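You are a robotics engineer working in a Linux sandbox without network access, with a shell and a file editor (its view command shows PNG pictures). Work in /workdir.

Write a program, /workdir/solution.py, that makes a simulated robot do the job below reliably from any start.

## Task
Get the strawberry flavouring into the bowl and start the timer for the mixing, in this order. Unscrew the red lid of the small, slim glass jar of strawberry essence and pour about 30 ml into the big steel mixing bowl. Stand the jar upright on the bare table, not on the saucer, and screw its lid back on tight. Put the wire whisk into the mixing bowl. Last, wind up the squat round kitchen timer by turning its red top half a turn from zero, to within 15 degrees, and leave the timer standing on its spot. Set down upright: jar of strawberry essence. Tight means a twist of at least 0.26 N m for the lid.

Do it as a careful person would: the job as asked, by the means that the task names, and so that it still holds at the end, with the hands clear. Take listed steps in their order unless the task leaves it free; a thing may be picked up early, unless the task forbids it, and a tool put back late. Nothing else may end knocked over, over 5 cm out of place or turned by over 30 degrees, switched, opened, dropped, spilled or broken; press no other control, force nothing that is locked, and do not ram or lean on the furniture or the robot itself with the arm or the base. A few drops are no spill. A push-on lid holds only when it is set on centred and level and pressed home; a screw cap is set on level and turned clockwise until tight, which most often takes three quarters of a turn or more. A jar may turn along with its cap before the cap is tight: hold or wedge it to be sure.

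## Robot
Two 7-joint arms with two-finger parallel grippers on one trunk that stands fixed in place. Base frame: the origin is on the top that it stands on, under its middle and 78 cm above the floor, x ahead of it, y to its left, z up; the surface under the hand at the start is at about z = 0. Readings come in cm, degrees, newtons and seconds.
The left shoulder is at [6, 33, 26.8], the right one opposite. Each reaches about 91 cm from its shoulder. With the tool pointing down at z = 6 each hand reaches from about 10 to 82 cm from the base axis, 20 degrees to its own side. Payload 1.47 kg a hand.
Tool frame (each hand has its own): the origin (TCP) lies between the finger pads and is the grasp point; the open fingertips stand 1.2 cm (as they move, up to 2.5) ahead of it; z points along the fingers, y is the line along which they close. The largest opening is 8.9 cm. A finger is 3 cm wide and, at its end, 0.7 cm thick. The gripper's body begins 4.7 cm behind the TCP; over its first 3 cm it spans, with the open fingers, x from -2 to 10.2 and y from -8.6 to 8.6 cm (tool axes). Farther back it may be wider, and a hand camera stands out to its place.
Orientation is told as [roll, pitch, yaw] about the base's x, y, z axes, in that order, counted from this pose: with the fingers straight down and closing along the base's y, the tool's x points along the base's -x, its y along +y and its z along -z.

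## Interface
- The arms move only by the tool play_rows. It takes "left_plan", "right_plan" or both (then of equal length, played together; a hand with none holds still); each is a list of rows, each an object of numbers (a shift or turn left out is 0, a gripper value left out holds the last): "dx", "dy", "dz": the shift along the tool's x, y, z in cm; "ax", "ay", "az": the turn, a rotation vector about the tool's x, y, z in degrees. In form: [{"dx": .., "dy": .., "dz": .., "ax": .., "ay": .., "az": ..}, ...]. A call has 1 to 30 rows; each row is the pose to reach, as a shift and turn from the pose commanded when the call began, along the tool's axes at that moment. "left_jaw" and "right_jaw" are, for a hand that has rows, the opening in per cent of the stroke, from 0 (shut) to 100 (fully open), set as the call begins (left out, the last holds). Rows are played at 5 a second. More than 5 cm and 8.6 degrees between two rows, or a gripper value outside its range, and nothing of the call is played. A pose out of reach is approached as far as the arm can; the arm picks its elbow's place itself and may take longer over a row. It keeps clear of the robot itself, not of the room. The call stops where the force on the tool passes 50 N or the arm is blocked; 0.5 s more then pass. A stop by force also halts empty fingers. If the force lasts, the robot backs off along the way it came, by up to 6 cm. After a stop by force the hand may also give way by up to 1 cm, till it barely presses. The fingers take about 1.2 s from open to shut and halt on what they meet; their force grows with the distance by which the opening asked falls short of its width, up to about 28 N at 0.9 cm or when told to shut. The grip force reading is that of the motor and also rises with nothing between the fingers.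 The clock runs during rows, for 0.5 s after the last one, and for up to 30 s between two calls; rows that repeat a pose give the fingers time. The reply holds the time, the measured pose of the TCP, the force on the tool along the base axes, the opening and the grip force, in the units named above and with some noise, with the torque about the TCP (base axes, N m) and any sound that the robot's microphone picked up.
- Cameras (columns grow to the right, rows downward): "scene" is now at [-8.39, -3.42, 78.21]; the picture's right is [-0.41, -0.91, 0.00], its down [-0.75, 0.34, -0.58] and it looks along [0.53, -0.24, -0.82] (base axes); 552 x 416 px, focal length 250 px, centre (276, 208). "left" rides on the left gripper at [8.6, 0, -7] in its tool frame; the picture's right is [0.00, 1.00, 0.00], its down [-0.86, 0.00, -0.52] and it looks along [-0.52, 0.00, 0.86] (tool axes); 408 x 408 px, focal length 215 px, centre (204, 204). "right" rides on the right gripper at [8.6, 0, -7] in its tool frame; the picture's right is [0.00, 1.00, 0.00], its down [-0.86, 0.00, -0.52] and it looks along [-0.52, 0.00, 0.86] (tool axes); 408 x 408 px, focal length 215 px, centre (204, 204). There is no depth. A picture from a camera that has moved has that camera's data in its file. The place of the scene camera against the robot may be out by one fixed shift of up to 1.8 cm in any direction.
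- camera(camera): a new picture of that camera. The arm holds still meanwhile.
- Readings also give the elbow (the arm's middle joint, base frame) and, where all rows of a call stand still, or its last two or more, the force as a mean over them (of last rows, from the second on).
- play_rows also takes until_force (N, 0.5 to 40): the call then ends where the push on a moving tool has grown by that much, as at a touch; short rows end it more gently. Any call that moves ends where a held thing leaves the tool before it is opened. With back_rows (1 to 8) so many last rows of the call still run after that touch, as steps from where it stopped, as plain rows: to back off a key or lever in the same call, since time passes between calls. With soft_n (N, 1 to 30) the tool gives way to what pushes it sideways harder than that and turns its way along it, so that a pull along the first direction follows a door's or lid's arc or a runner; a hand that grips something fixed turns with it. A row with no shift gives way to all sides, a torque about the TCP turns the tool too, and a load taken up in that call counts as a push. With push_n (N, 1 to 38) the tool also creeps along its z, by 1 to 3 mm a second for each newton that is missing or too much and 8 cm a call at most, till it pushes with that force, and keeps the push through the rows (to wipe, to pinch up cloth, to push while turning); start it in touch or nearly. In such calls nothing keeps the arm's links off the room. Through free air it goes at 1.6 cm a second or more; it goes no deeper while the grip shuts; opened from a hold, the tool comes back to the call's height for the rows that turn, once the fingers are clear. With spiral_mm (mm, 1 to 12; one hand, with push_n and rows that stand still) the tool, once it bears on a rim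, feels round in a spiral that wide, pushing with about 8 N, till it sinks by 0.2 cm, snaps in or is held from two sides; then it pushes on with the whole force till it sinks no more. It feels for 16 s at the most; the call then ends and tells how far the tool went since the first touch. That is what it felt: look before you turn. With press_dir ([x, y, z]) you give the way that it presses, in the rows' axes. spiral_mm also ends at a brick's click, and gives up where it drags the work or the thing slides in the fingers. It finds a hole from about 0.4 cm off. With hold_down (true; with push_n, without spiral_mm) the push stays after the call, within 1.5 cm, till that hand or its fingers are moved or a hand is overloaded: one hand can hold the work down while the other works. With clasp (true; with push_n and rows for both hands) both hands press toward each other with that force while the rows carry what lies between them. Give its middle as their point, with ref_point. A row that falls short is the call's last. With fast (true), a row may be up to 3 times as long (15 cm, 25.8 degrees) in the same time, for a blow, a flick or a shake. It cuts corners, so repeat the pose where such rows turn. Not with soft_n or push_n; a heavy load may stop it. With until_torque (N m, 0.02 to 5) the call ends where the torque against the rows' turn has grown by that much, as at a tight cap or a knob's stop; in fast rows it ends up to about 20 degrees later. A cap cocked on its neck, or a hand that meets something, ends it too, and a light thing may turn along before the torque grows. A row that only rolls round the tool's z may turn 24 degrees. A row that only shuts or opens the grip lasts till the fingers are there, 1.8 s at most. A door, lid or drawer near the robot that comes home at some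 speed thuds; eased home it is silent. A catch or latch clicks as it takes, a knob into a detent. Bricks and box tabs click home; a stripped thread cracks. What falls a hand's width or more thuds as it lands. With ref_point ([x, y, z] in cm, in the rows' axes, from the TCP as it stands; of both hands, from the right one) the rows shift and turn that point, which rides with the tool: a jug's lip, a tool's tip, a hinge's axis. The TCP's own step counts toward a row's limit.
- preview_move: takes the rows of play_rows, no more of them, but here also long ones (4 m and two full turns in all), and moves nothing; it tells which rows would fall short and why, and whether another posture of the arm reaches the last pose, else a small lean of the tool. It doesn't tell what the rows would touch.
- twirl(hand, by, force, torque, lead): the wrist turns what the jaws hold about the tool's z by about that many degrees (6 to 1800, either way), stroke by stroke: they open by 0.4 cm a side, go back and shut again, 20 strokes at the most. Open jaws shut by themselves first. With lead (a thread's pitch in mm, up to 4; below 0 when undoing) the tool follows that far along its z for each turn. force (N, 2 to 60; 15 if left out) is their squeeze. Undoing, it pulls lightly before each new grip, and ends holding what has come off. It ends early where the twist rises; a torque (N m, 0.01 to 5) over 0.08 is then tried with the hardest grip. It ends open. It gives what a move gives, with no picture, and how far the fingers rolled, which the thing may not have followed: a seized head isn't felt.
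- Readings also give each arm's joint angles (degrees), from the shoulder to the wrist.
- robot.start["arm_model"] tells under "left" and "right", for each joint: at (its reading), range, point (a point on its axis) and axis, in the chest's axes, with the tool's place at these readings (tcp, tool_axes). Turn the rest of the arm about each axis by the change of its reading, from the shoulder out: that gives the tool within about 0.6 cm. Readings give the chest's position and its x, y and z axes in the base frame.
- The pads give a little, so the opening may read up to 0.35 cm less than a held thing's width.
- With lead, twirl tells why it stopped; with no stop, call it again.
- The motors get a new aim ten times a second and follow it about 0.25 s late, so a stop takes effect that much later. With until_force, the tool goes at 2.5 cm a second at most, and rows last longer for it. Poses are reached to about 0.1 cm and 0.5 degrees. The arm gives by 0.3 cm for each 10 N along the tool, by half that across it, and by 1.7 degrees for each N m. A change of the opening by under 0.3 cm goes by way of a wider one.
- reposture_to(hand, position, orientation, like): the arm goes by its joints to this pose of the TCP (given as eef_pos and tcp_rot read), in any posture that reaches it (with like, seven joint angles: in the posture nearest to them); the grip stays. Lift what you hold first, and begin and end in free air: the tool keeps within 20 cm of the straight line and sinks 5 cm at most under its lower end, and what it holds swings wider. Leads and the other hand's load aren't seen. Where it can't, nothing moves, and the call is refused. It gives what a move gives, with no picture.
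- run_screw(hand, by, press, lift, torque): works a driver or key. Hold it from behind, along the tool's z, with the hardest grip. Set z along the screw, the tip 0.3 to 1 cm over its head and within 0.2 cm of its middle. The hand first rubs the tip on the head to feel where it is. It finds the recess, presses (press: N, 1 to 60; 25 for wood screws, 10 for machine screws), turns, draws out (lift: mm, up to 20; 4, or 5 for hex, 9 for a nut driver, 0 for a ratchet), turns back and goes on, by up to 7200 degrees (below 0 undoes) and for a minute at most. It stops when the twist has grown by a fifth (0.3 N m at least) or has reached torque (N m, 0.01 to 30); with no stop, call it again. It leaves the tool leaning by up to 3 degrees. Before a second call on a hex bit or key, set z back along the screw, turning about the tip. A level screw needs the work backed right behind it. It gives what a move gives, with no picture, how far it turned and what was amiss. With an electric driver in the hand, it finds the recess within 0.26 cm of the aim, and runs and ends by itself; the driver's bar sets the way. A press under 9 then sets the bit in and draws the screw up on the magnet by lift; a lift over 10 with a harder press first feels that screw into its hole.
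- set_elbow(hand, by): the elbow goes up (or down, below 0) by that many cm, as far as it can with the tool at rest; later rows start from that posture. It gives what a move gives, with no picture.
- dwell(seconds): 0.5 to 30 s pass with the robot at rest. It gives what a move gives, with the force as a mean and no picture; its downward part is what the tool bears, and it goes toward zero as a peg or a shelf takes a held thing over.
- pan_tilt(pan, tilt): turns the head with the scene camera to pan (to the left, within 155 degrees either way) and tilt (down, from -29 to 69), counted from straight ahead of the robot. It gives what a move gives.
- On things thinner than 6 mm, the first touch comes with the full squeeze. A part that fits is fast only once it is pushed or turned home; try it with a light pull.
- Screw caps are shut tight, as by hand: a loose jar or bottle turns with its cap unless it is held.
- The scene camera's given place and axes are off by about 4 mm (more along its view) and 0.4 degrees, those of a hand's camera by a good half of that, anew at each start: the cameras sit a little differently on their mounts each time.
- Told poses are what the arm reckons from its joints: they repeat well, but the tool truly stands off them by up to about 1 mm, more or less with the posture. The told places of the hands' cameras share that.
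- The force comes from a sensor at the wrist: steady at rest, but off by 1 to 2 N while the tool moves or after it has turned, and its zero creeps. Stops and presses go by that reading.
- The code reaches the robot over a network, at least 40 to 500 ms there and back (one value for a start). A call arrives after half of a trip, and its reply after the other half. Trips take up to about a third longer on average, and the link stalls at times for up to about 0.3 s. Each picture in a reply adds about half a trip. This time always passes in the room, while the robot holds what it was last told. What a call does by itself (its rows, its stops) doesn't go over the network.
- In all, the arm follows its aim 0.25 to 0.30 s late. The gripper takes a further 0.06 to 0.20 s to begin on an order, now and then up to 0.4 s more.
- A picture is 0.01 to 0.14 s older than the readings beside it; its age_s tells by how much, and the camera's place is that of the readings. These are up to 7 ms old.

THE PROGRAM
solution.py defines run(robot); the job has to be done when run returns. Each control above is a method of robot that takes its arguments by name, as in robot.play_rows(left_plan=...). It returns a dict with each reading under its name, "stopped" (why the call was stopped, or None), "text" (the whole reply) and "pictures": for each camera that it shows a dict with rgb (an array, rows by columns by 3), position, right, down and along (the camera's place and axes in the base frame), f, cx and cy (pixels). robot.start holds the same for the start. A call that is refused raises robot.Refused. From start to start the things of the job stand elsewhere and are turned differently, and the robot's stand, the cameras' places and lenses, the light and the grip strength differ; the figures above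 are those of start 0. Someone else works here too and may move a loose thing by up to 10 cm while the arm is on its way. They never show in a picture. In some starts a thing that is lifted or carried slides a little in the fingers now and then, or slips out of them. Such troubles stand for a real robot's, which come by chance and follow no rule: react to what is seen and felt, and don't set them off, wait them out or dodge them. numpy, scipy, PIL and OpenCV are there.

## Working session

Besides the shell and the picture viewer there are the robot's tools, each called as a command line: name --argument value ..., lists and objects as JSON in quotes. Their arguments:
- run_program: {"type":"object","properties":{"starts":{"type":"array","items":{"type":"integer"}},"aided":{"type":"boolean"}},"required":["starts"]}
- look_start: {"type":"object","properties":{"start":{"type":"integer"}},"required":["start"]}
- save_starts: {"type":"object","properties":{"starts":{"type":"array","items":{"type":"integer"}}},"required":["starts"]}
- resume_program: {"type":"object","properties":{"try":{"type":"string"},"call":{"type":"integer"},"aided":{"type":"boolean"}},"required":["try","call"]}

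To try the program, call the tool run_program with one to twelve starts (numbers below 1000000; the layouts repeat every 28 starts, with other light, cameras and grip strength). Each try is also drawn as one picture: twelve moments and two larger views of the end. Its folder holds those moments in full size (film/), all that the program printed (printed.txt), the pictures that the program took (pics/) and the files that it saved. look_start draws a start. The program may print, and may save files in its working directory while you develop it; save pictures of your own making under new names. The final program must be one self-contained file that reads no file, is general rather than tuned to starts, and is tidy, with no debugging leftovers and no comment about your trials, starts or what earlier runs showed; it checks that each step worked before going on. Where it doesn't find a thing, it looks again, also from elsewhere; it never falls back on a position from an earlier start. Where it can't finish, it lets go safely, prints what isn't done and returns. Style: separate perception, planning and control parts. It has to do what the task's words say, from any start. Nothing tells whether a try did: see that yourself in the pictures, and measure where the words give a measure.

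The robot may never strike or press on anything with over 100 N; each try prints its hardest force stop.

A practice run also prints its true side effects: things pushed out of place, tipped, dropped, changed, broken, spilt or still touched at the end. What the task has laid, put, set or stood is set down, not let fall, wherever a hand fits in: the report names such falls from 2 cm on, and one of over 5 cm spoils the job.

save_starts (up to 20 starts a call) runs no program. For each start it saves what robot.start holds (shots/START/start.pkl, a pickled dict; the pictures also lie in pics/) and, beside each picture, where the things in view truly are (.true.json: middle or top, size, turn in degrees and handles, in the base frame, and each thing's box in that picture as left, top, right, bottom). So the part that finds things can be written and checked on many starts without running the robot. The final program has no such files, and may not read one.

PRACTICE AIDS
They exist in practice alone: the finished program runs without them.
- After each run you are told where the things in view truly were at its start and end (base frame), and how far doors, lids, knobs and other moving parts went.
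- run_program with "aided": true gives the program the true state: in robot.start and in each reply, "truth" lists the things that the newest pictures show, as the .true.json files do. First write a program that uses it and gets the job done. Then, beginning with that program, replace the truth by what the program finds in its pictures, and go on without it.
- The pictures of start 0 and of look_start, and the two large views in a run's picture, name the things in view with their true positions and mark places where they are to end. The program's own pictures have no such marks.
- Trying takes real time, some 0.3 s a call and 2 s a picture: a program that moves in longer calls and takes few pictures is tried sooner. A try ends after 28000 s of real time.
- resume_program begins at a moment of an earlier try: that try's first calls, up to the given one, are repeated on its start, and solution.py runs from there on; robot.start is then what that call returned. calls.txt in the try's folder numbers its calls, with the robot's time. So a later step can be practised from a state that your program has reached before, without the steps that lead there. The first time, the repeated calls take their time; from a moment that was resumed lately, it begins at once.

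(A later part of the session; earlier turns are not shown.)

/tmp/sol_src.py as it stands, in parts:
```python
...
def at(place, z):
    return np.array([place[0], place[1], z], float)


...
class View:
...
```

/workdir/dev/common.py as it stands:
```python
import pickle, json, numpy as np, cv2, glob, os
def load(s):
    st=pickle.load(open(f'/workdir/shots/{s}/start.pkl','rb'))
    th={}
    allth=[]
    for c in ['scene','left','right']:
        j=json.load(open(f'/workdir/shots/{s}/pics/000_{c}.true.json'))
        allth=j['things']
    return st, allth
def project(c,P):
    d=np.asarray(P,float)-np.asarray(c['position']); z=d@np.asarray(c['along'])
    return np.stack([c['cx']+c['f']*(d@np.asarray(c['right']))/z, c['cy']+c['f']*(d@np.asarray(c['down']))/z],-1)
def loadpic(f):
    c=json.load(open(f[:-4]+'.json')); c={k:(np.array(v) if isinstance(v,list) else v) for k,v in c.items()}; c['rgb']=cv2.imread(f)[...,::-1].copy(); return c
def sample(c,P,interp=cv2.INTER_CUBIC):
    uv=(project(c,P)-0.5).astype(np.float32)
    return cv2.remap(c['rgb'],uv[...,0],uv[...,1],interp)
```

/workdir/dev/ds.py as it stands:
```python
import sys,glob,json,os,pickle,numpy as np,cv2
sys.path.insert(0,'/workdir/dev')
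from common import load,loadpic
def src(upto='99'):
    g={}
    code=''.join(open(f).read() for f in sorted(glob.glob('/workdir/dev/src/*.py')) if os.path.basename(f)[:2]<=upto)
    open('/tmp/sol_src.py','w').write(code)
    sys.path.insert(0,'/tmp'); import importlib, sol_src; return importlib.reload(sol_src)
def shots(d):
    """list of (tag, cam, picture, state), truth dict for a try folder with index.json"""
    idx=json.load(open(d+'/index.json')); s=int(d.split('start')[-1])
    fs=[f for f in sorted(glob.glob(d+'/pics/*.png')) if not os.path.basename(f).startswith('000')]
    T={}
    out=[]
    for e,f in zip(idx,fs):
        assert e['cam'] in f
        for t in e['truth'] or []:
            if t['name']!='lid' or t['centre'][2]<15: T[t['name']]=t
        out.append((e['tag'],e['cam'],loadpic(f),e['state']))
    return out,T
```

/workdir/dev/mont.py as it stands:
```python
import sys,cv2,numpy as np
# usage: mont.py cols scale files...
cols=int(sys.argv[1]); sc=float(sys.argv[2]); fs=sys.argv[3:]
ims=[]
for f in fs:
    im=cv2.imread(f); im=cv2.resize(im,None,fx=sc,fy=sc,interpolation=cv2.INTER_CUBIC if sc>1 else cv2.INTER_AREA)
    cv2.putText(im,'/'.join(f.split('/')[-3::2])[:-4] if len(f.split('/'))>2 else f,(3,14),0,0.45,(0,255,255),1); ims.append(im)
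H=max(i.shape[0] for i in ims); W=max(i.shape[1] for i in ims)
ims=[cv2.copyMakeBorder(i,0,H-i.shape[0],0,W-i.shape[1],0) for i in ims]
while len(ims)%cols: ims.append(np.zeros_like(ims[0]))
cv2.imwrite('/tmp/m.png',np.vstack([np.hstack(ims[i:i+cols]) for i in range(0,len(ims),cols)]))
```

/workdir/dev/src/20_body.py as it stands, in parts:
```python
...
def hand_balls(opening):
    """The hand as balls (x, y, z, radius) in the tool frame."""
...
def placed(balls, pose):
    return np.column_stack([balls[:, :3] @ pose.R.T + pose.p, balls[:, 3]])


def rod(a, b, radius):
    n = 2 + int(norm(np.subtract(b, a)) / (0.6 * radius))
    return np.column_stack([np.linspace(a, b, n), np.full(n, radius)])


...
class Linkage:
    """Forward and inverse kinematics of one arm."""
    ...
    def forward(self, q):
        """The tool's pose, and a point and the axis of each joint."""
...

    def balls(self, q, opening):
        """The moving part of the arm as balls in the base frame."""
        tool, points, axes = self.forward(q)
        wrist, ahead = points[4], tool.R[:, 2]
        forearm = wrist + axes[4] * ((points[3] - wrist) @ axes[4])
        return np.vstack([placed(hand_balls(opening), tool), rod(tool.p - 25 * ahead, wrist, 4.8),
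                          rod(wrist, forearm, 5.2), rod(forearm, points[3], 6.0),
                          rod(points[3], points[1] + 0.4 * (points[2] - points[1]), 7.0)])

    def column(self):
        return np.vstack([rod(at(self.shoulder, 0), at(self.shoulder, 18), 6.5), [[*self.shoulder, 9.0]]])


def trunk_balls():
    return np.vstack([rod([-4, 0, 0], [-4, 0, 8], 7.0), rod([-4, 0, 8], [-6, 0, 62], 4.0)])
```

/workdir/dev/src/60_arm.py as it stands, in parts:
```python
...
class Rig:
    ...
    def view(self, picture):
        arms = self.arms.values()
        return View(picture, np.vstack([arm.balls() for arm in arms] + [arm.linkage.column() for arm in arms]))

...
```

run_program --starts '[40,41,42,43,44,45,47,48,51,52]' --aided true

```text
start 40: the program ran to its end; ended at 67 s after 42 calls; force stops 0; side effects: none; picture: runs/011_start40/film.png
truly, at the start (base frame, cm): jar of strawberry essence middle [30.0, -27.4, 5.6], turned -90.0 degrees; steel mixing bowl middle [54.1, -21.6, 6.3], turned -87.0 degrees; work table top [32.0, 20.0, 0.0], turned -90.0 degrees; whisk middle [55.0, 7.8, 2.7], turned 0.0 degrees; dial middle [24.3, -9.4, 4.8], turned to 0.0 degrees (shut 0.0, open 355.0); lid middle [30.0, -27.4, 10.1], turned -90.0 degrees; kitchen timer middle [24.3, -9.4, 1.7], turned 53.0 degrees; lid middle [70.5, 13.6, 26.8], turned -90.0 degrees; rose middle [39.8, -41.2, 4.0], turned -90.0 degrees; saucer middle [30.0, -27.4, 1.0], turned -90.0 degrees; sieve middle [36.6, 21.1, 2.7], turned -146.0 degrees; leafy cutting middle [39.9, -44.3, 4.3], turned -90.0 degrees
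truly, at the end (base frame, cm): jar of strawberry essence middle [30.0, -27.4, 5.6], turned -90.0 degrees; steel mixing bowl middle [54.1, -21.6, 6.3], turned -87.0 degrees; work table top [32.0, 20.0, 0.0], turned -90.0 degrees; whisk middle [55.0, 7.8, 2.7], turned 0.0 degrees; dial middle [24.3, -9.4, 4.8], turned to 0.0 degrees (shut 0.0, open 355.0); lid middle [30.0, -27.4, 10.1], turned -90.0 degrees; kitchen timer middle [24.3, -9.4, 1.7], turned 53.0 degrees; saucer middle [30.0, -27.4, 1.0], turned -90.0 degrees; egg middle [22.5, 54.2, 3.1], turned -87.0 degrees; measuring cup middle [21.9, 59.3, 2.9], turned 106.0 degrees; sieve middle [36.6, 21.1, 2.7], turned -146.0 degrees; rose middle [39.8, -41.2, 4.0], turned -90.0 degrees; spoon middle [40.0, 47.1, 0.9], turned 6.0 degrees; glass plate middle [41.2, 22.9, 1.1], turned -90.0 degrees; leafy cutting middle [39.9, -44.3, 4.3], turned -90.0 degrees; cake tin middle [0.0, 51.6, 3.8], turned -90.0 degrees
truly, parts that move: dial turns from 0 (shut) to 355 (open) degrees: 0 at the start, 0 to 0 on the way, 0 at the end

start 41: the program ran to its end; ended at 74 s after 43 calls; force stops 0; side effects: none; picture: runs/011_start41/film.png
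truly, at the start (base frame, cm): jar of strawberry essence middle [38.5, -23.0, 5.6], turned -90.0 degrees; steel mixing bowl middle [68.0, -21.2, 6.3], turned 0.0 degrees; work table top [37.0, 20.0, 0.0], turned -90.0 degrees; whisk middle [63.4, 12.2, 2.7], turned 0.0 degrees; dial middle [26.4, -0.4, 4.8], turned to 0.0 degrees (shut 0.0, open 355.0); kitchen timer middle [26.4, -0.4, 1.7], turned -94.0 degrees; lid middle [38.5, -23.0, 10.1], turned -90.0 degrees; sieve middle [45.1, 25.6, 2.7], turned -146.0 degrees; glass plate middle [49.7, 27.4, 1.1], turned -90.0 degrees; saucer middle [38.5, -23.0, 1.0], turned -90.0 degrees
truly, at the end (base frame, cm): jar of strawberry essence middle [38.5, -23.0, 5.6], turned -90.0 degrees; steel mixing bowl middle [68.0, -21.2, 6.3], turned 0.0 degrees; work table top [37.0, 20.0, 0.0], turned -90.0 degrees; whisk middle [63.4, 12.2, 2.7], turned 0.0 degrees; dial middle [26.4, -0.4, 4.8], turned to 0.0 degrees (shut 0.0, open 355.0); lid middle [38.5, -23.0, 10.1], turned -90.0 degrees; kitchen timer middle [26.4, -0.4, 1.7], turned -94.0 degrees; saucer middle [38.5, -23.0, 1.0], turned -90.0 degrees; egg middle [31.0, 58.6, 3.1], turned -87.0 degrees; measuring cup middle [30.4, 63.7, 2.9], turned 106.0 degrees; cake tin middle [8.5, 56.0, 3.8], turned -90.0 degrees; sieve middle [45.1, 25.6, 2.7], turned -146.0 degrees; glass plate middle [49.7, 27.4, 1.1], turned -90.0 degrees
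truly, parts that move: dial turns from 0 (shut) to 355 (open) degrees: 0 at the start, 0 to 0 on the way, 0 at the end

start 42: the program ran to its end; ended at 74 s after 43 calls; force stops 0; side effects: none; picture: runs/011_start42/film.png
truly, at the start (base frame, cm): jar of strawberry essence middle [30.0, -25.9, 5.6], turned -90.0 degrees; steel mixing bowl middle [54.0, -17.9, 6.3], turned -90.0 degrees; work table top [32.0, 20.0, 0.0], turned -90.0 degrees; whisk middle [55.0, 9.3, 2.7], turned 0.0 degrees; dial middle [35.4, -6.0, 4.8], turned to 0.0 degrees (shut 0.0, open 355.0); lid middle [30.0, -25.9, 10.1], turned -90.0 degrees; rose middle [39.8, -41.2, 4.0], turned -90.0 degrees; leafy cutting middle [39.9, -44.3, 4.3], turned -90.0 degrees; saucer middle [30.0, -25.9, 1.0], turned -90.0 degrees; small glass middle [40.0, -42.0, 2.3], turned -90.0 degrees; kitchen timer middle [35.4, -6.0, 1.7], turned -162.0 degrees; sieve middle [36.6, 22.7, 2.7], turned -146.0 degrees; lid middle [70.5, 15.1, 26.8], turned -90.0 degrees; glass plate middle [41.2, 24.5, 1.1], turned -90.0 degrees
truly, at the end (base frame, cm): jar of strawberry essence middle [30.0, -25.9, 5.6], turned -90.0 degrees; steel mixing bowl middle [54.0, -17.9, 6.3], turned -90.0 degrees; work table top [32.0, 20.0, 0.0], turned -90.0 degrees; whisk middle [55.0, 9.3, 2.7], turned 0.0 degrees; dial middle [35.4, -6.0, 4.8], turned to 0.0 degrees (shut 0.0, open 355.0); lid middle [30.0, -25.9, 10.1], turned -90.0 degrees; kitchen timer middle [35.4, -6.0, 1.7], turned -162.0 degrees; saucer middle [30.0, -25.9, 1.0], turned -90.0 degrees; egg middle [22.5, 55.7, 3.1], turned -87.0 degrees; measuring cup middle [21.9, 60.8, 2.9], turned 106.0 degrees; sieve middle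 [36.6, 22.7, 2.7], turned -146.0 degrees; rose middle [39.8, -41.2, 4.0], turned -90.0 degrees; glass plate middle [41.2, 24.5, 1.1], turned -90.0 degrees; spoon middle [40.0, 48.6, 0.9], turned 6.0 degrees; lid middle [70.5, 15.1, 26.8], turned -90.0 degrees; leafy cutting middle [39.9, -44.3, 4.3], turned -90.0 degrees
truly, parts that move: dial turns from 0 (shut) to 355 (open) degrees: 0 at the start, 0 to 0 on the way, 0 at the end

start 43: the program ran to its end; ended at 69 s after 43 calls; force stops 0; side effects: none; picture: runs/011_start43/film.png
truly, at the start (base frame, cm): jar of strawberry essence middle [30.0, -27.6, 5.6], turned -90.0 degrees; steel mixing bowl middle [55.4, -21.4, 6.3], turned -173.0 degrees; work table top [32.0, 20.0, 0.0], turned -90.0 degrees; whisk middle [55.0, 7.7, 2.7], turned 0.0 degrees; dial middle [21.1, -6.2, 4.8], turned to 0.0 degrees (shut 0.0, open 355.0); lid middle [30.0, -27.6, 10.1], turned -90.0 degrees; lid middle [70.5, 13.4, 26.8], turned -90.0 degrees; sieve middle [36.6, 21.0, 2.7], turned -146.0 degrees; rose middle [39.8, -41.2, 4.0], turned -90.0 degrees; kitchen timer middle [21.1, -6.2, 1.7], turned -17.0 degrees; leafy cutting middle [39.9, -44.3, 4.3], turned -90.0 degrees; glass plate middle [41.2, 22.8, 1.1], turned -90.0 degrees; sunflower oil bottle middle [70.5, 13.4, 13.7], turned -90.0 degrees; saucer middle [30.0, -27.6, 1.0], turned -90.0 degrees; small glass middle [40.0, -42.0, 2.3], turned -90.0 degrees; dish of oil middle [67.0, 0.4, 2.3], turned -90.0 degrees
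truly, at the end (base frame, cm): jar of strawberry essence middle [30.0, -27.6, 5.6], turned -90.0 degrees; steel mixing bowl middle [55.4, -21.4, 6.3], turned -173.0 degrees; work table top [32.0, 20.0, 0.0], turned -90.0 degrees; whisk middle [55.0, 7.7, 2.7], turned 0.0 degrees; dial middle [21.1, -6.2, 4.8], turned to 0.0 degrees (shut 0.0, open 355.0); lid middle [30.0, -27.6, 10.1], turned -90.0 degrees; kitchen timer middle [21.1, -6.2, 1.7], turned -17.0 degrees; egg middle [22.5, 54.0, 3.1], turned -87.0 degrees; saucer middle [30.0, -27.6, 1.0], turned -90.0 degrees; measuring cup middle [21.9, 59.1, 2.9], turned 106.0 degrees; sieve middle [36.6, 21.0, 2.7], turned -146.0 degrees; spoon middle [40.0, 46.9, 0.9], turned 6.0 degrees; glass plate middle [41.2, 22.8, 1.1], turned -90.0 degrees; teaspoon middle [43.0, 53.9, 0.7], turned -6.0 degrees; rose middle [39.8, -41.2, 4.0], turned -90.0 degrees
truly, parts that move: dial turns from 0 (shut) to 355 (open) degrees: 0 at the start, 0 to 0 on the way, 0 at the end

start 44: the program ran to its end; ended at 72 s after 42 calls; force stops 0; side effects: none; picture: runs/011_start44/film.png
truly, at the start (base frame, cm): jar of strawberry essence middle [30.0, -26.6, 5.6], turned -90.0 degrees; steel mixing bowl middle [54.0, -18.6, 6.3], turned -90.0 degrees; work table top [32.0, 20.0, 0.0], turned -90.0 degrees; whisk middle [55.0, 8.6, 2.7], turned 0.0 degrees; dial middle [35.4, -12.7, 4.8], turned to 0.0 degrees (shut 0.0, open 355.0); lid middle [30.0, -26.6, 10.1], turned -90.0 degrees; lid middle [70.5, 14.4, 26.8], turned -90.0 degrees; rose middle [39.8, -41.2, 4.0], turned -90.0 degrees; saucer middle [30.0, -26.6, 1.0], turned -90.0 degrees; leafy cutting middle [39.9, -44.3,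 4.3], turned -90.0 degrees; kitchen timer middle [35.4, -12.7, 1.7], turned -177.0 degrees
truly, at the end (base frame, cm): jar of strawberry essence middle [30.0, -26.6, 5.6], turned -90.0 degrees; steel mixing bowl middle [54.0, -18.6, 6.3], turned -90.0 degrees; work table top [32.0, 20.0, 0.0], turned -90.0 degrees; whisk middle [55.0, 8.6, 2.7], turned 0.0 degrees; dial middle [35.4, -12.7, 4.8], turned to 0.0 degrees (shut 0.0, open 355.0); lid middle [30.0, -26.6, 10.1], turned -90.0 degrees; kitchen timer middle [35.4, -12.7, 1.7], turned -177.0 degrees; saucer middle [30.0, -26.6, 1.0], turned -90.0 degrees; rose middle [39.8, -41.2, 4.0], turned -90.0 degrees; egg middle [22.5, 55.0, 3.1], turned -87.0 degrees; measuring cup middle [21.9, 60.1, 2.9], turned 106.0 degrees; leafy cutting middle [39.9, -44.3, 4.3], turned -90.0 degrees; sieve middle [36.6, 22.0, 2.7], turned -146.0 degrees; small glass middle [40.0, -42.0, 2.3], turned -90.0 degrees; spoon middle [40.0, 47.9, 0.9], turned 6.0 degrees; glass plate middle [41.2, 23.8, 1.1], turned -90.0 degrees
truly, parts that move: dial turns from 0 (shut) to 355 (open) degrees: 0 at the start, 0 to 0 on the way, 0 at the end

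start 45: the program ran to its end; ended at 88 s after 42 calls; force stops 0; side effects: none; picture: runs/011_start45/film.png
truly, at the start (base frame, cm): jar of strawberry essence middle [27.3, -23.0, 5.6], turned -90.0 degrees; steel mixing bowl middle [63.5, -17.7, 6.3], turned 101.0 degrees; work table top [32.0, 20.0, 0.0], turned -90.0 degrees; whisk middle [52.3, 12.2, 2.7], turned 0.0 degrees; dial middle [26.9, -3.5, 4.8], turned to 0.0 degrees (shut 0.0, open 355.0); lid middle [27.3, -23.0, 10.1], turned -90.0 degrees; lid middle [67.8, 18.0, 26.8], turned -90.0 degrees; kitchen timer middle [26.9, -3.5, 1.7], turned -172.0 degrees; sieve middle [34.0, 25.6, 2.7], turned -146.0 degrees; saucer middle [27.3, -23.0, 1.0], turned -90.0 degrees; sunflower oil bottle middle [67.8, 18.0, 13.7], turned -90.0 degrees; glass plate middle [38.6, 27.4, 1.1], turned -90.0 degrees; rose middle [39.8, -41.2, 4.0], turned -90.0 degrees; leafy cutting middle [39.9, -44.3, 4.3], turned -90.0 degrees; dish of oil middle [64.3, 5.0, 2.3], turned -90.0 degrees; small glass middle [40.0, -42.0, 2.3], turned -90.0 degrees
truly, at the end (base frame, cm): jar of strawberry essence middle [27.3, -23.0, 5.6], turned -90.0 degrees; steel mixing bowl middle [63.5, -17.7, 6.3], turned 101.0 degrees; work table top [32.0, 20.0, 0.0], turned -90.0 degrees; whisk middle [52.3, 12.2, 2.7], turned 0.0 degrees; dial middle [26.9, -3.5, 4.8], turned to 0.0 degrees (shut 0.0, open 355.0); lid middle [27.3, -23.0, 10.1], turned -90.0 degrees; kitchen timer middle [26.9, -3.5, 1.7], turned -172.0 degrees; saucer middle [27.3, -23.0, 1.0], turned -90.0 degrees; sieve middle [34.0, 25.6, 2.7], turned -146.0 degrees; egg middle [19.8, 58.6, 3.1], turned -87.0 degrees; glass plate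 middle [38.6, 27.4, 1.1], turned -90.0 degrees; measuring cup middle [19.2, 63.7, 2.9], turned 106.0 degrees; spoon middle [37.3, 51.5, 0.9], turned 6.0 degrees; rose middle [39.8, -41.2, 4.0], turned -90.0 degrees; teaspoon middle [40.3, 58.5, 0.7], turned -6.0 degrees
truly, parts that move: dial turns from 0 (shut) to 355 (open) degrees: 0 at the start, 0 to 0 on the way, 0 at the end

start 47: the program ran to its end; ended at 71 s after 37 calls; force stops 0; side effects: none; picture: runs/011_start47/film.png
truly, at the start (base frame, cm): jar of strawberry essence middle [26.8, -23.0, 5.6], turned -90.0 degrees; steel mixing bowl middle [60.9, -22.2, 6.3], turned -89.0 degrees; work table top [32.0, 20.0, 0.0], turned -90.0 degrees; whisk middle [51.7, 12.2, 2.7], turned 0.0 degrees; dial middle [7.6, -19.2, 4.8], turned to 0.0 degrees (shut 0.0, open 355.0); leafy cutting middle [39.9, -44.3, 4.3], turned -90.0 degrees; rose middle [39.8, -41.2, 4.0], turned -90.0 degrees; lid middle [67.3, 18.0, 26.8], turned -90.0 degrees; small glass middle [40.0, -42.0, 2.3], turned -90.0 degrees; lid middle [26.8, -23.0, 10.1], turned -90.0 degrees
truly, at the end (base frame, cm): jar of strawberry essence middle [26.8, -23.0, 5.6], turned -90.0 degrees; steel mixing bowl middle [60.9, -22.2, 6.3], turned -89.0 degrees; work table top [32.0, 20.0, 0.0], turned -90.0 degrees; whisk middle [51.7, 12.2, 2.7], turned 0.0 degrees; dial middle [7.6, -19.2, 4.8], turned to 0.0 degrees (shut 0.0, open 355.0); lid middle [26.8, -23.0, 10.1], turned -90.0 degrees; kitchen timer middle [7.6, -19.2, 1.7], turned -23.0 degrees; rose middle [39.8, -41.2, 4.0], turned -90.0 degrees; leafy cutting middle [39.9, -44.3, 4.3], turned -90.0 degrees; saucer middle [26.8, -23.0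, 1.0], turned -90.0 degrees; small glass middle [40.0, -42.0, 2.3], turned -90.0 degrees
truly, parts that move: dial turns from 0 (shut) to 355 (open) degrees: 0 at the start, 0 to 0 on the way, 0 at the end

start 48: the program ran to its end; ended at 68 s after 43 calls; force stops 0; side effects: none; picture: runs/011_start48/film.png
truly, at the start (base frame, cm): jar of strawberry essence middle [35.0, -14.8, 5.6], turned -90.0 degrees; steel mixing bowl middle [70.8, -7.1, 6.3], turned -83.0 degrees; work table top [37.0, 25.0, 0.0], turned -90.0 degrees; whisk middle [60.0, 20.4, 2.7], turned 0.0 degrees; dial middle [42.7, 10.9, 4.8], turned to 0.0 degrees (shut 0.0, open 355.0); lid middle [35.0, -14.8, 10.1], turned -90.0 degrees; saucer middle [35.0, -14.8, 1.0], turned -90.0 degrees; rose middle [44.8, -36.2, 4.0], turned -90.0 degrees; leafy cutting middle [44.9, -39.3, 4.3], turned -90.0 degrees; kitchen timer middle [42.7, 10.9, 1.7], turned -178.0 degrees; lid middle [75.5, 26.2, 26.8], turned -90.0 degrees
truly, at the end (base frame, cm): jar of strawberry essence middle [35.0, -14.8, 5.6], turned -90.0 degrees; steel mixing bowl middle [70.8, -7.1, 6.3], turned -83.0 degrees; work table top [37.0, 25.0, 0.0], turned -90.0 degrees; whisk middle [60.0, 20.4, 2.7], turned 0.0 degrees; dial middle [42.7, 10.9, 4.8], turned to 0.0 degrees (shut 0.0, open 355.0); lid middle [35.0, -14.8, 10.1], turned -90.0 degrees; kitchen timer middle [42.7, 10.9, 1.7], turned -178.0 degrees; lid middle [75.5, 26.2, 26.8], turned -90.0 degrees; sieve middle [41.7, 33.8, 2.7], turned -146.0 degrees; saucer middle [35.0, -14.8, 1.0], turned -90.0 degrees; glass plate middle [46.2, 35.6, 1.1], turned -90.0 degrees; dish of oil middle [72.0, 13.2, 2.3], turned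 -90.0 degrees; egg middle [27.5, 66.8, 3.1], turned -87.0 degrees; sunflower oil bottle middle [75.5, 26.2, 13.7], turned -90.0 degrees
truly, parts that move: dial turns from 0 (shut) to 355 (open) degrees: 0 at the start, 0 to 0 on the way, 0 at the end

start 51: the program crashed; ended at 62 s after 41 calls; force stops 0; side effects: none; picture: runs/011_start51/film.png
truly, at the start (base frame, cm): jar of strawberry essence middle [30.0, -18.0, 5.6], turned -90.0 degrees; steel mixing bowl middle [56.3, -13.3, 6.3], turned -7.0 degrees; work table top [37.0, 25.0, 0.0], turned -90.0 degrees; whisk middle [54.9, 17.2, 2.7], turned 0.0 degrees; dial middle [10.6, 11.0, 4.8], turned to 0.0 degrees (shut 0.0, open 355.0); lid middle [30.0, -18.0, 10.1], turned -90.0 degrees; lid middle [70.5, 23.0, 26.8], turned -90.0 degrees; saucer middle [30.0, -18.0, 1.0], turned -90.0 degrees; rose middle [44.8, -36.2, 4.0], turned -90.0 degrees; leafy cutting middle [44.9, -39.3, 4.3], turned -90.0 degrees; sieve middle [36.6, 30.6, 2.7], turned -146.0 degrees; small glass middle [45.0, -37.0, 2.3], turned -90.0 degrees; glass plate middle [41.2, 32.4, 1.1], turned -90.0 degrees; sunflower oil bottle middle [70.5, 23.0, 13.7], turned -90.0 degrees; kitchen timer middle [10.6, 11.0, 1.7], turned -4.0 degrees
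truly, at the end (base frame, cm): jar of strawberry essence middle [30.0, -18.0, 5.6], turned -90.0 degrees; steel mixing bowl middle [56.3, -13.3, 6.3], turned -7.0 degrees; work table top [37.0, 25.0, 0.0], turned -90.0 degrees; whisk middle [54.9, 17.2, 2.7], turned 0.0 degrees; dial middle [10.6, 11.0, 4.8], turned to 0.0 degrees (shut 0.0, open 355.0); kitchen timer middle [10.6, 11.0, 1.7], turned -4.0 degrees; lid middle [30.0, -18.0, 10.1], turned -90.0 degrees; sieve middle [36.6, 30.6, 2.7], turned -146.0 degrees; saucer middle [30.0, -18.0, 1.0], turned -90.0 degrees; glass plate middle [41.2, 32.4, 1.1], turned -90.0 degrees; measuring cup middle [21.9, 68.7, 2.9], turned 106.0 degrees; spoon middle [40.0, 56.5, 0.9], turned 6.0 degrees
truly, parts that move: dial turns from 0 (shut) to 355 (open) degrees: 0 at the start, 0 to 0 on the way, 0 at the end
Traceback (most recent call last):
  File "solution.py", line 389, in run
    A.rise()
    ~~~~~~^^
  File "solution.py", line 313, in rise
    self.move(clear, doorway(self.linkage, clear), step=4.0)
    ~~~~~~~~~^^^^^^^^^^^^^^^^^^^^^^^^^^^^^^^^^^^^^^^^^^^^^^^
  File "solution.py", line 284, in move
    raise Trouble(f"the {self.hand} hand did not get to its place ({stopped})")
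<run_path>.Trouble: the right hand did not get to its place (12.0 cm and 1 degrees short)

start 52: the program ran to its end; ended at 70 s after 42 calls; force stops 0; side effects: none; picture: runs/011_start52/film.png
truly, at the start (base frame, cm): jar of strawberry essence middle [26.1, -23.0, 5.6], turned -90.0 degrees; steel mixing bowl middle [61.2, -20.6, 6.3], turned -90.0 degrees; work table top [32.0, 20.0, 0.0], turned -90.0 degrees; whisk middle [51.1, 12.2, 2.7], turned 0.0 degrees; dial middle [41.2, -12.2, 4.8], turned to 0.0 degrees (shut 0.0, open 355.0); lid middle [26.1, -23.0, 10.1], turned -90.0 degrees; lid middle [66.6, 18.0, 26.8], turned -90.0 degrees; rose middle [39.8, -41.2, 4.0], turned -90.0 degrees; leafy cutting middle [39.9, -44.3, 4.3], turned -90.0 degrees; small glass middle [40.0, -42.0, 2.3], turned -90.0 degrees; saucer middle [26.1, -23.0, 1.0], turned -90.0 degrees; sunflower oil bottle middle [66.6, 18.0, 13.7], turned -90.0 degrees; sieve middle [32.8, 25.6, 2.7], turned -146.0 degrees; kitchen timer middle [41.2, -12.2, 1.7], turned 159.0 degrees; glass plate middle [37.4, 27.4, 1.1], turned -90.0 degrees; dish of oil middle [63.1, 5.0, 2.3], turned -90.0 degrees
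truly, at the end (base frame, cm): jar of strawberry essence middle [26.1, -23.0, 5.6], turned -90.0 degrees; steel mixing bowl middle [56.2, -19.2, 6.3], turned -90.0 degrees; work table top [32.0, 20.0, 0.0], turned -90.0 degrees; whisk middle [51.1, 12.2, 2.7], turned 0.0 degrees; dial middle [41.2, -12.2, 4.8], turned to 0.0 degrees (shut 0.0, open 355.0); lid middle [26.1, -23.0, 10.1], turned -90.0 degrees; kitchen timer middle [41.2, -12.2, 1.7], turned 159.0 degrees; rose middle [39.8, -41.2, 4.0], turned -90.0 degrees; sieve middle [32.8, 25.6, 2.7], turned -146.0 degrees; saucer middle [26.1, -23.0, 1.0], turned -90.0 degrees; leafy cutting middle [39.9, -44.3, 4.3], turned -90.0 degrees; glass plate middle [37.4, 27.4, 1.1], turned -90.0 degrees; small glass middle [40.0, -42.0, 2.3], turned -90.0 degrees; measuring cup middle [18.0, 63.7, 2.9], turned 106.0 degrees; spoon middle [36.1, 51.5, 0.9], turned 6.0 degrees; lid middle [66.6, 18.0, 26.8], turned -90.0 degrees
truly, parts that move: dial turns from 0 (shut) to 355 (open) degrees: 0 at the start, 0 to 0 on the way, 0 at the end
```

```bash
cd /workdir; python - <<'E'
import json
for e in json.load(open('runs/011_start52/index.json')):
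    print(e['tag'],e['cam'],e['state']['time'],[t['centre'] for t in e['truth'] if 'bowl' in t['name'] and 'steel' in t['name']],e['state']['left_eef_pos'],e['state']['right_eef_pos'])
E
grep -h -v "^[AB] \|^jar\|^whisk\|^timer[012] " runs/011*/log.txt | cut -c1-300 | grep -i "short\|reach" | head -12; tail -n 12 runs/011_start51/log.txt | cut -c1-200 | grep -v "^right_\|^left_"; python dev/mont.py 5 0.9 $(ls runs/011_start42/pics/*.png | tail -13 | grep -v scene | sed -n '3,4p;8,12p') $(ls runs/011_start47/pics/*.png | tail -3)
```

```text
A left 5.5 [[61.2, -20.6, 6.3]] [21.96, 19.94, 37.98] [22.08, -19.97, 38.0]
A right 5.5 [[61.2, -20.6, 6.3]] [21.96, 19.94, 37.98] [22.08, -19.97, 38.0]
A scene 5.5 [[61.2, -20.6, 6.3]] [21.96, 19.94, 37.98] [22.08, -19.97, 38.0]
B left 15.6 [[61.2, -20.6, 6.3]] [48.01, 15.96, 39.94] [49.97, -20.03, 40.0]
B right 15.6 [[61.2, -20.6, 6.3]] [48.01, 15.96, 39.94] [49.97, -20.03, 40.0]
jar1 right 20.3 [[61.2, -20.6, 6.3]] [48.01, 15.97, 39.94] [26.07, -23.01, 20.99]
jar2 right 25.4 [[61.2, -20.6, 6.3]] [48.01, 15.96, 39.94] [26.14, -22.98, 20.92]
jar3 right 27.5 [[61.2, -20.6, 6.3]] [48.01, 15.96, 39.94] [26.11, -23.01, 11.86]
whisk1 left 38.7 [[61.2, -20.6, 6.3]] [43.06, 12.04, 20.95] [24.05, -38.06, 36.02]
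whisk2 left 47.0 [[61.2, -20.6, 6.3]] [43.14, 12.02, 20.97] [24.04, -38.06, 36.02]
timer0 right 58.1 [[61.2, -20.6, 6.3]] [23.97, 37.98, 36.07] [35.31, -11.29, 17.04]
timer1 right 62.8 [[56.2, -19.2, 6.3]] [23.97, 37.97, 36.07] [45.01, -7.64, 16.98]
timer2 right 67.6 [[56.2, -19.2, 6.3]] [23.97, 37.97, 36.07] [43.34, -17.86, 17.04]
the left hand did not get to its place (12.3 cm and 24 degrees short) force: 0.0
the left hand did not get to its place (4.0 cm and 96 degrees short) force: 0.1
the right hand did not get to its place (10.4 cm and 120 degrees short)  as far as the arm can: row 1 (row 1: the arm would meet the robot's body; short by 0.6 cm and 7.0 degrees)
the right hand did not get to its place (3.7 cm and 43 degrees short) the arm can: row 12 (row 12: joint 1, 7 at its end (1 is at the shoulder); short by 0.3 cm and 3.0 degrees)
whisk2 left 45.4 [46.82, 17.0, 20.98] [21.9, -13.7, 1.6, 138.8, -8.2, 41.5, 28.9]
timer0 right 56.8 [6.28, 6.84, 17.73] [88.2, -10.0, 1.4, 136.5, 0.3, 53.5, -134.9]
the right hand did not get to its place (10.4 cm and 120 degrees short)  as far as the arm can: row 1 (row 1: the arm would meet the robot's body; short by 0.6 cm and 7.0 degrees)
right joints allow a turn about the tool's z of: [0.0, -40.0]
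chest position: [0.01, -0.01, 26.77]
chest axes: [[1.0, 0.0, 0.0], [0.0, 1.0, 0.0], [0.0, 0.0, 1.0]]
head pan, tilt: [-27.2, 61.9]
the right hand did not get to its place (3.7 cm and 43 degrees short) the arm can: row 12 (row 12: joint 1, 7 at its end (1 is at the shoulder); short by 0.3 cm and 3.0 degrees)
right joints allow a turn about the tool's z of: [360.0, 0.0]
chest position: [0.01, -0.01, 26.77]
chest axes: [[1.0, 0.0, 0.0], [0.0, 1.0, 0.0], [0.0, 0.0, 1.0]]
head pan, tilt: [-27.2, 61.9]
```

View /tmp/m.png

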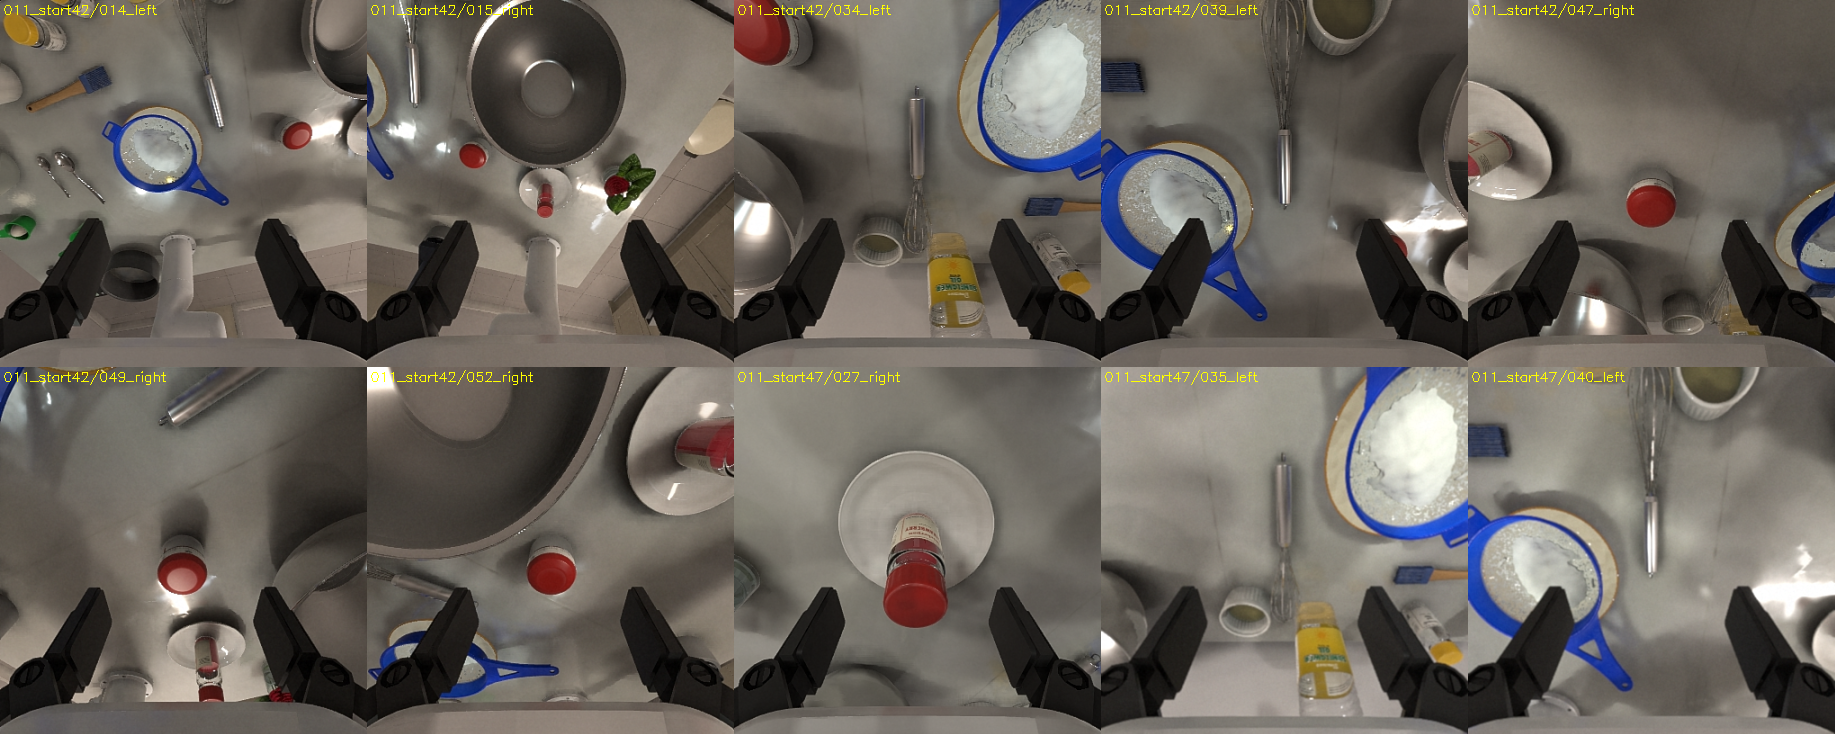

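```bash
cd /workdir; ls runs/011_start47/film; grep -v "^left_\|^right_\|^chest\|^head" runs/011_start47/log.txt | tail -8 | cut -c1-330; tail -4 runs/011_start47/calls.txt; grep -h "TEXT\|left \[" runs/010_start37/log.txt runs/010_start29/log.txt | tail -22 | cut -c1-75,130-230 | grep -v "joint 7 at" | tail -12; python dev/mont.py 2 1 $(ls runs/011_start47/film/* | tail -2) $(ls runs/011_start51/film/* | tail -2)
```

```text
00_0s.png
01_10s.png
02_13s.png
03_18s.png
04_23s.png
05_29s.png
06_41s.png
07_49s.png
08_58s.png
09_63s.png
10_69s.png
11_71s.png
whisk1 left 50.9 [43.69, 12.01, 21.0] [29.2, -6.1, -0.1, 126.9, 0.0, 59.1, -151.3]
whisk2 left 59.8 [43.67, 11.97, 20.99] [28.8, -14.5, 3.3, 139.2, -10.6, 43.0, 39.2]
reposture_to was refused (it found no way there; nothing moved) : 0.1
left joints allow a turn about the tool's z of: [220.0, -150.0]
the left hand did not get to its place (12.3 cm and 24 degrees short) force: 0.0
left joints allow a turn about the tool's z of: [0.0, 0.0]
the left hand did not get to its place (4.0 cm and 96 degrees short) force: 0.1
left joints allow a turn about the tool's z of: [0.0, 0.0]
33 63.0 s play_rows
34 67.2 s play_rows
35 69.1 s play_rows
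36 71.0 s play_rows
  TEXT 10 play_rows ['left hand out of reach, approached as far as the arm ulder); short by 2.2 cm and 8.0 degrees)']
 10 t 12.3 left [38.06, 15.53, 39.26] [-0.1, 0.3, -98.2] F [0.5, 2.1, -0.7]5, 98.9, -69.6, 156.1, -175.2]
 12 t 16.5 left [25.01, 33.04, 37.87] [-0.3, -0.1, -20.1] F [0.1, 0.4, -0.1.5, 124.3, -33.0, 139.8, -108.4]
 20 t 30.4 left [24.95, 5.04, 36.04] [0.1, 0.0, -60.0] F [0.1, 1.8, -0.6] M 114.7, -49.0, 118.9, -129.3]
 21 t 33.7 left [13.2, -15.37, 24.9] [0.1, 0.0, -59.9] F [0.5, 1.4, -0.3] M09.9, 3.7, 67.3, -161.2]
 22 t 35.2 left [13.19, -15.43, 19.12] [0.1, 0.0, -60.0] F [0.3, 1.4, -0.6]116.1, 7.4, 58.3, -163.9]
  TEXT 24 play_rows ['left hand out of reach, approached as far as the arm ulder); short by 0.1 cm and 4.0 degrees)']
 24 t 41.0 left [12.95, -15.3, 18.92] [0.1, -0.1, -126.5] F [0.7, 2.6, -1.0, 109.8, -88.5, 122.8, -175.2]
  TEXT 26 play_rows ['left hand out of reach, approached as far as the arm ulder); short by 0.0 cm and 7.0 degrees)']
 26 t 43.6 left [13.05, -15.33, 18.94] [0.1, -0.1, -126.5] F [0.7, 2.4, -1., 109.7, -88.5, 122.7, -175.3]
  TEXT 28 play_rows ['left hand out of reach, approached as far as the arm ulder); short by 1.1 cm and 7.0 degrees)']
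 28 t 45.5 left [13.05, -15.33, 18.95] [0.1, -0.1, -126.5] F [0.5, 2.3, -1.7, 109.7, -88.5, 122.7, -175.3]
```

View /tmp/m.png

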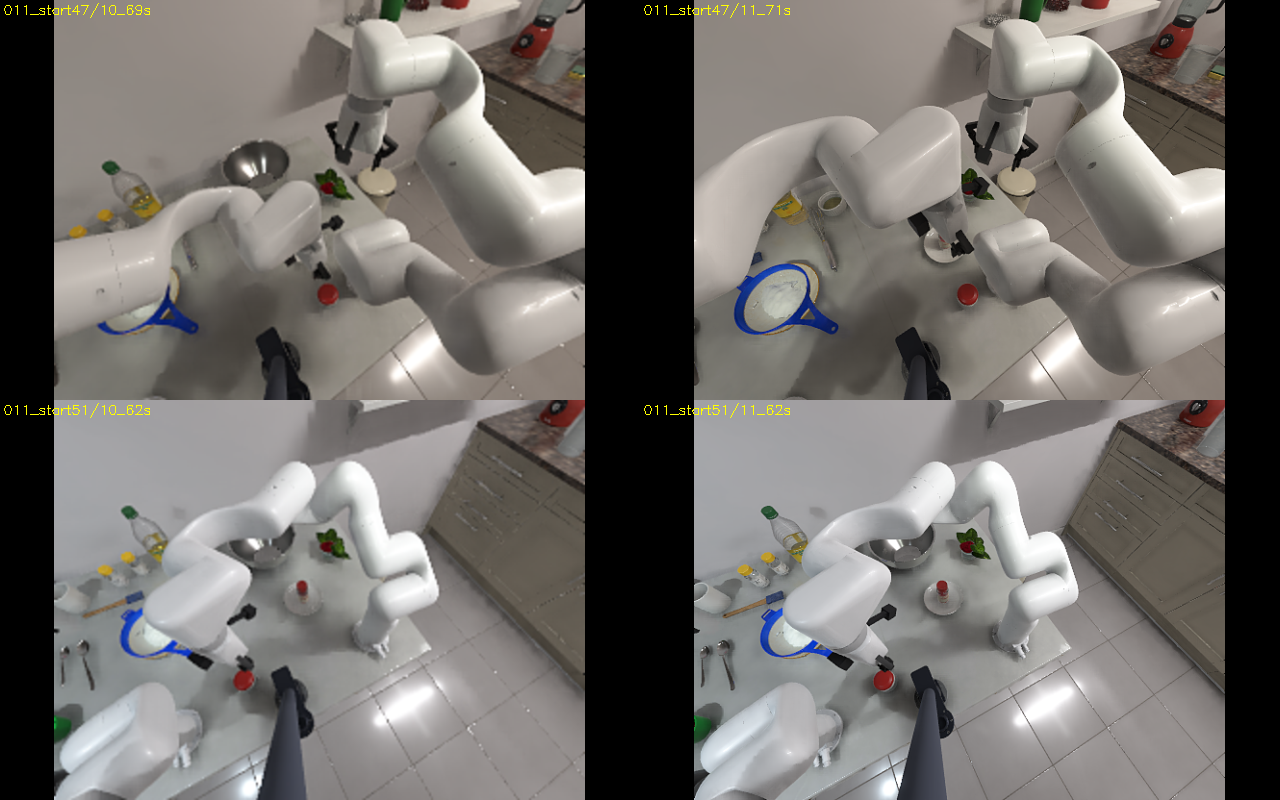

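```bash
cd /workdir; python - <<'E'
s=open('dev/src/20_body.py').read()
a=s.index('    def balls(self')
s=s[:a]+'''    def balls(self, q, opening):
        """The arm, from its shoulder out, as balls in the base frame."""
        tool, points, axes = self.forward(q)
        shoulder, upper, elbow, wrist = points[1:5]
        forearm = wrist + axes[4] * ((elbow - wrist) @ axes[4])
        back = tool.p - 25 * tool.R[:, 2]
        return np.vstack([
            placed(hand_balls(opening), tool), rod(back, wrist, 4.6),
            rod(back + 5 * axes[5], wrist + 5 * axes[5], 4.4), rod(wrist, forearm, 5.2),
            rod(forearm, elbow - 6 * axes[3], 5.6), rod(elbow, elbow - 6 * axes[3], 5.6),
            rod(elbow, upper, 5.6), rod(upper, (shoulder + upper) / 2, 5.6),
            rod((shoulder + upper) / 2, shoulder + 7.5 * axes[1], 5.6),
            rod(shoulder + 7.5 * axes[1], shoulder, 5.8), rod(shoulder, at(shoulder, 2), 5.6)])


def trunk_balls():
    return np.vstack([rod([-4, 0, 1], [-4, 0, 5], 6.0), rod([-4, 0, 5], [-12, 0, 62], 2.5)])


'''
open('dev/src/20_body.py','w').write(s)
s=open('dev/src/60_arm.py').read()
s=s.replace('''        arms = self.arms.values()
        return View(picture, np.vstack([arm.balls() for arm in arms] + [arm.linkage.column() for arm in arms]))''','''        return View(picture, np.vstack([arm.balls() for arm in self.arms.values()]))''')
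open('dev/src/60_arm.py','w').write(s)
E
cat > /tmp/a.py <<'E'
import sys; sys.path.insert(0,'/workdir/dev')
from ds import *
from common import project
S=src('29')
st,th=load(33); L={h:S.Linkage(st,h) for h in S.HANDS}
ims=[]
def draw(c,state,grid=False):
    B=np.vstack([L[h].balls(np.array(state[h+'_joint angles']),state[h+'_gripper_width']) for h in L])
    H,W=c['rgb'].shape[:2]; v,u=np.mgrid[:H,:W]+.5
    r=np.array(c['along'])+((u-c['cx'])/c['f'])[...,None]*np.array(c['right'])+((v-c['cy'])/c['f'])[...,None]*np.array(c['down']); r/=np.linalg.norm(r,axis=-1,keepdims=True)
    m=np.zeros((H,W),bool)
    for b in B:
        d=b[:3]-c['position']; n=np.linalg.norm(d)
        if n>b[3]+2.5: m|=r@d>np.sqrt(n*n-b[3]**2)
    im=c['rgb'][...,::-1].copy(); im[m&~cv2.erode(m.astype(np.uint8),np.ones((3,3))).astype(bool)]=(0,255,0)
    for x,col in((0,(0,0,255)),(-5,(0,255,255)),(-10,(255,255,0))):
        for z in range(0,60,10):
            P=np.array([x,0,z])
            if (P-c['position'])@np.array(c['along'])>5: cv2.circle(im,tuple(np.round(project(c,P)).astype(int).tolist()),2,col,-1)
    ims.append(cv2.copyMakeBorder(im,0,416-H,0,552-W,0))
for s in (15,33): st2,_=load(s); draw(st2['pictures']['scene'],st2)
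sh,T=shots('/workdir/runs/011_start42'); draw(sh[2][2],sh[2][3])
sh,T=shots('/workdir/runs/011_start43'); draw(sh[-1][2],sh[-1][3]); draw(sh[-2][2],sh[-2][3])
sh,T=shots('/workdir/runs/010_start35'); 
st3=dict(sh[-1][3]); st3.update({k:v for k,v in st.items() if 'left_' in k or 'right_' in k}); draw(sh[-2][2],st3)
cv2.imwrite('/tmp/m.png',np.vstack([np.hstack(ims[:3]),np.hstack(ims[3:])]))
E
rm /tmp/m.png; python /tmp/a.py
```

```text
(no output)
```

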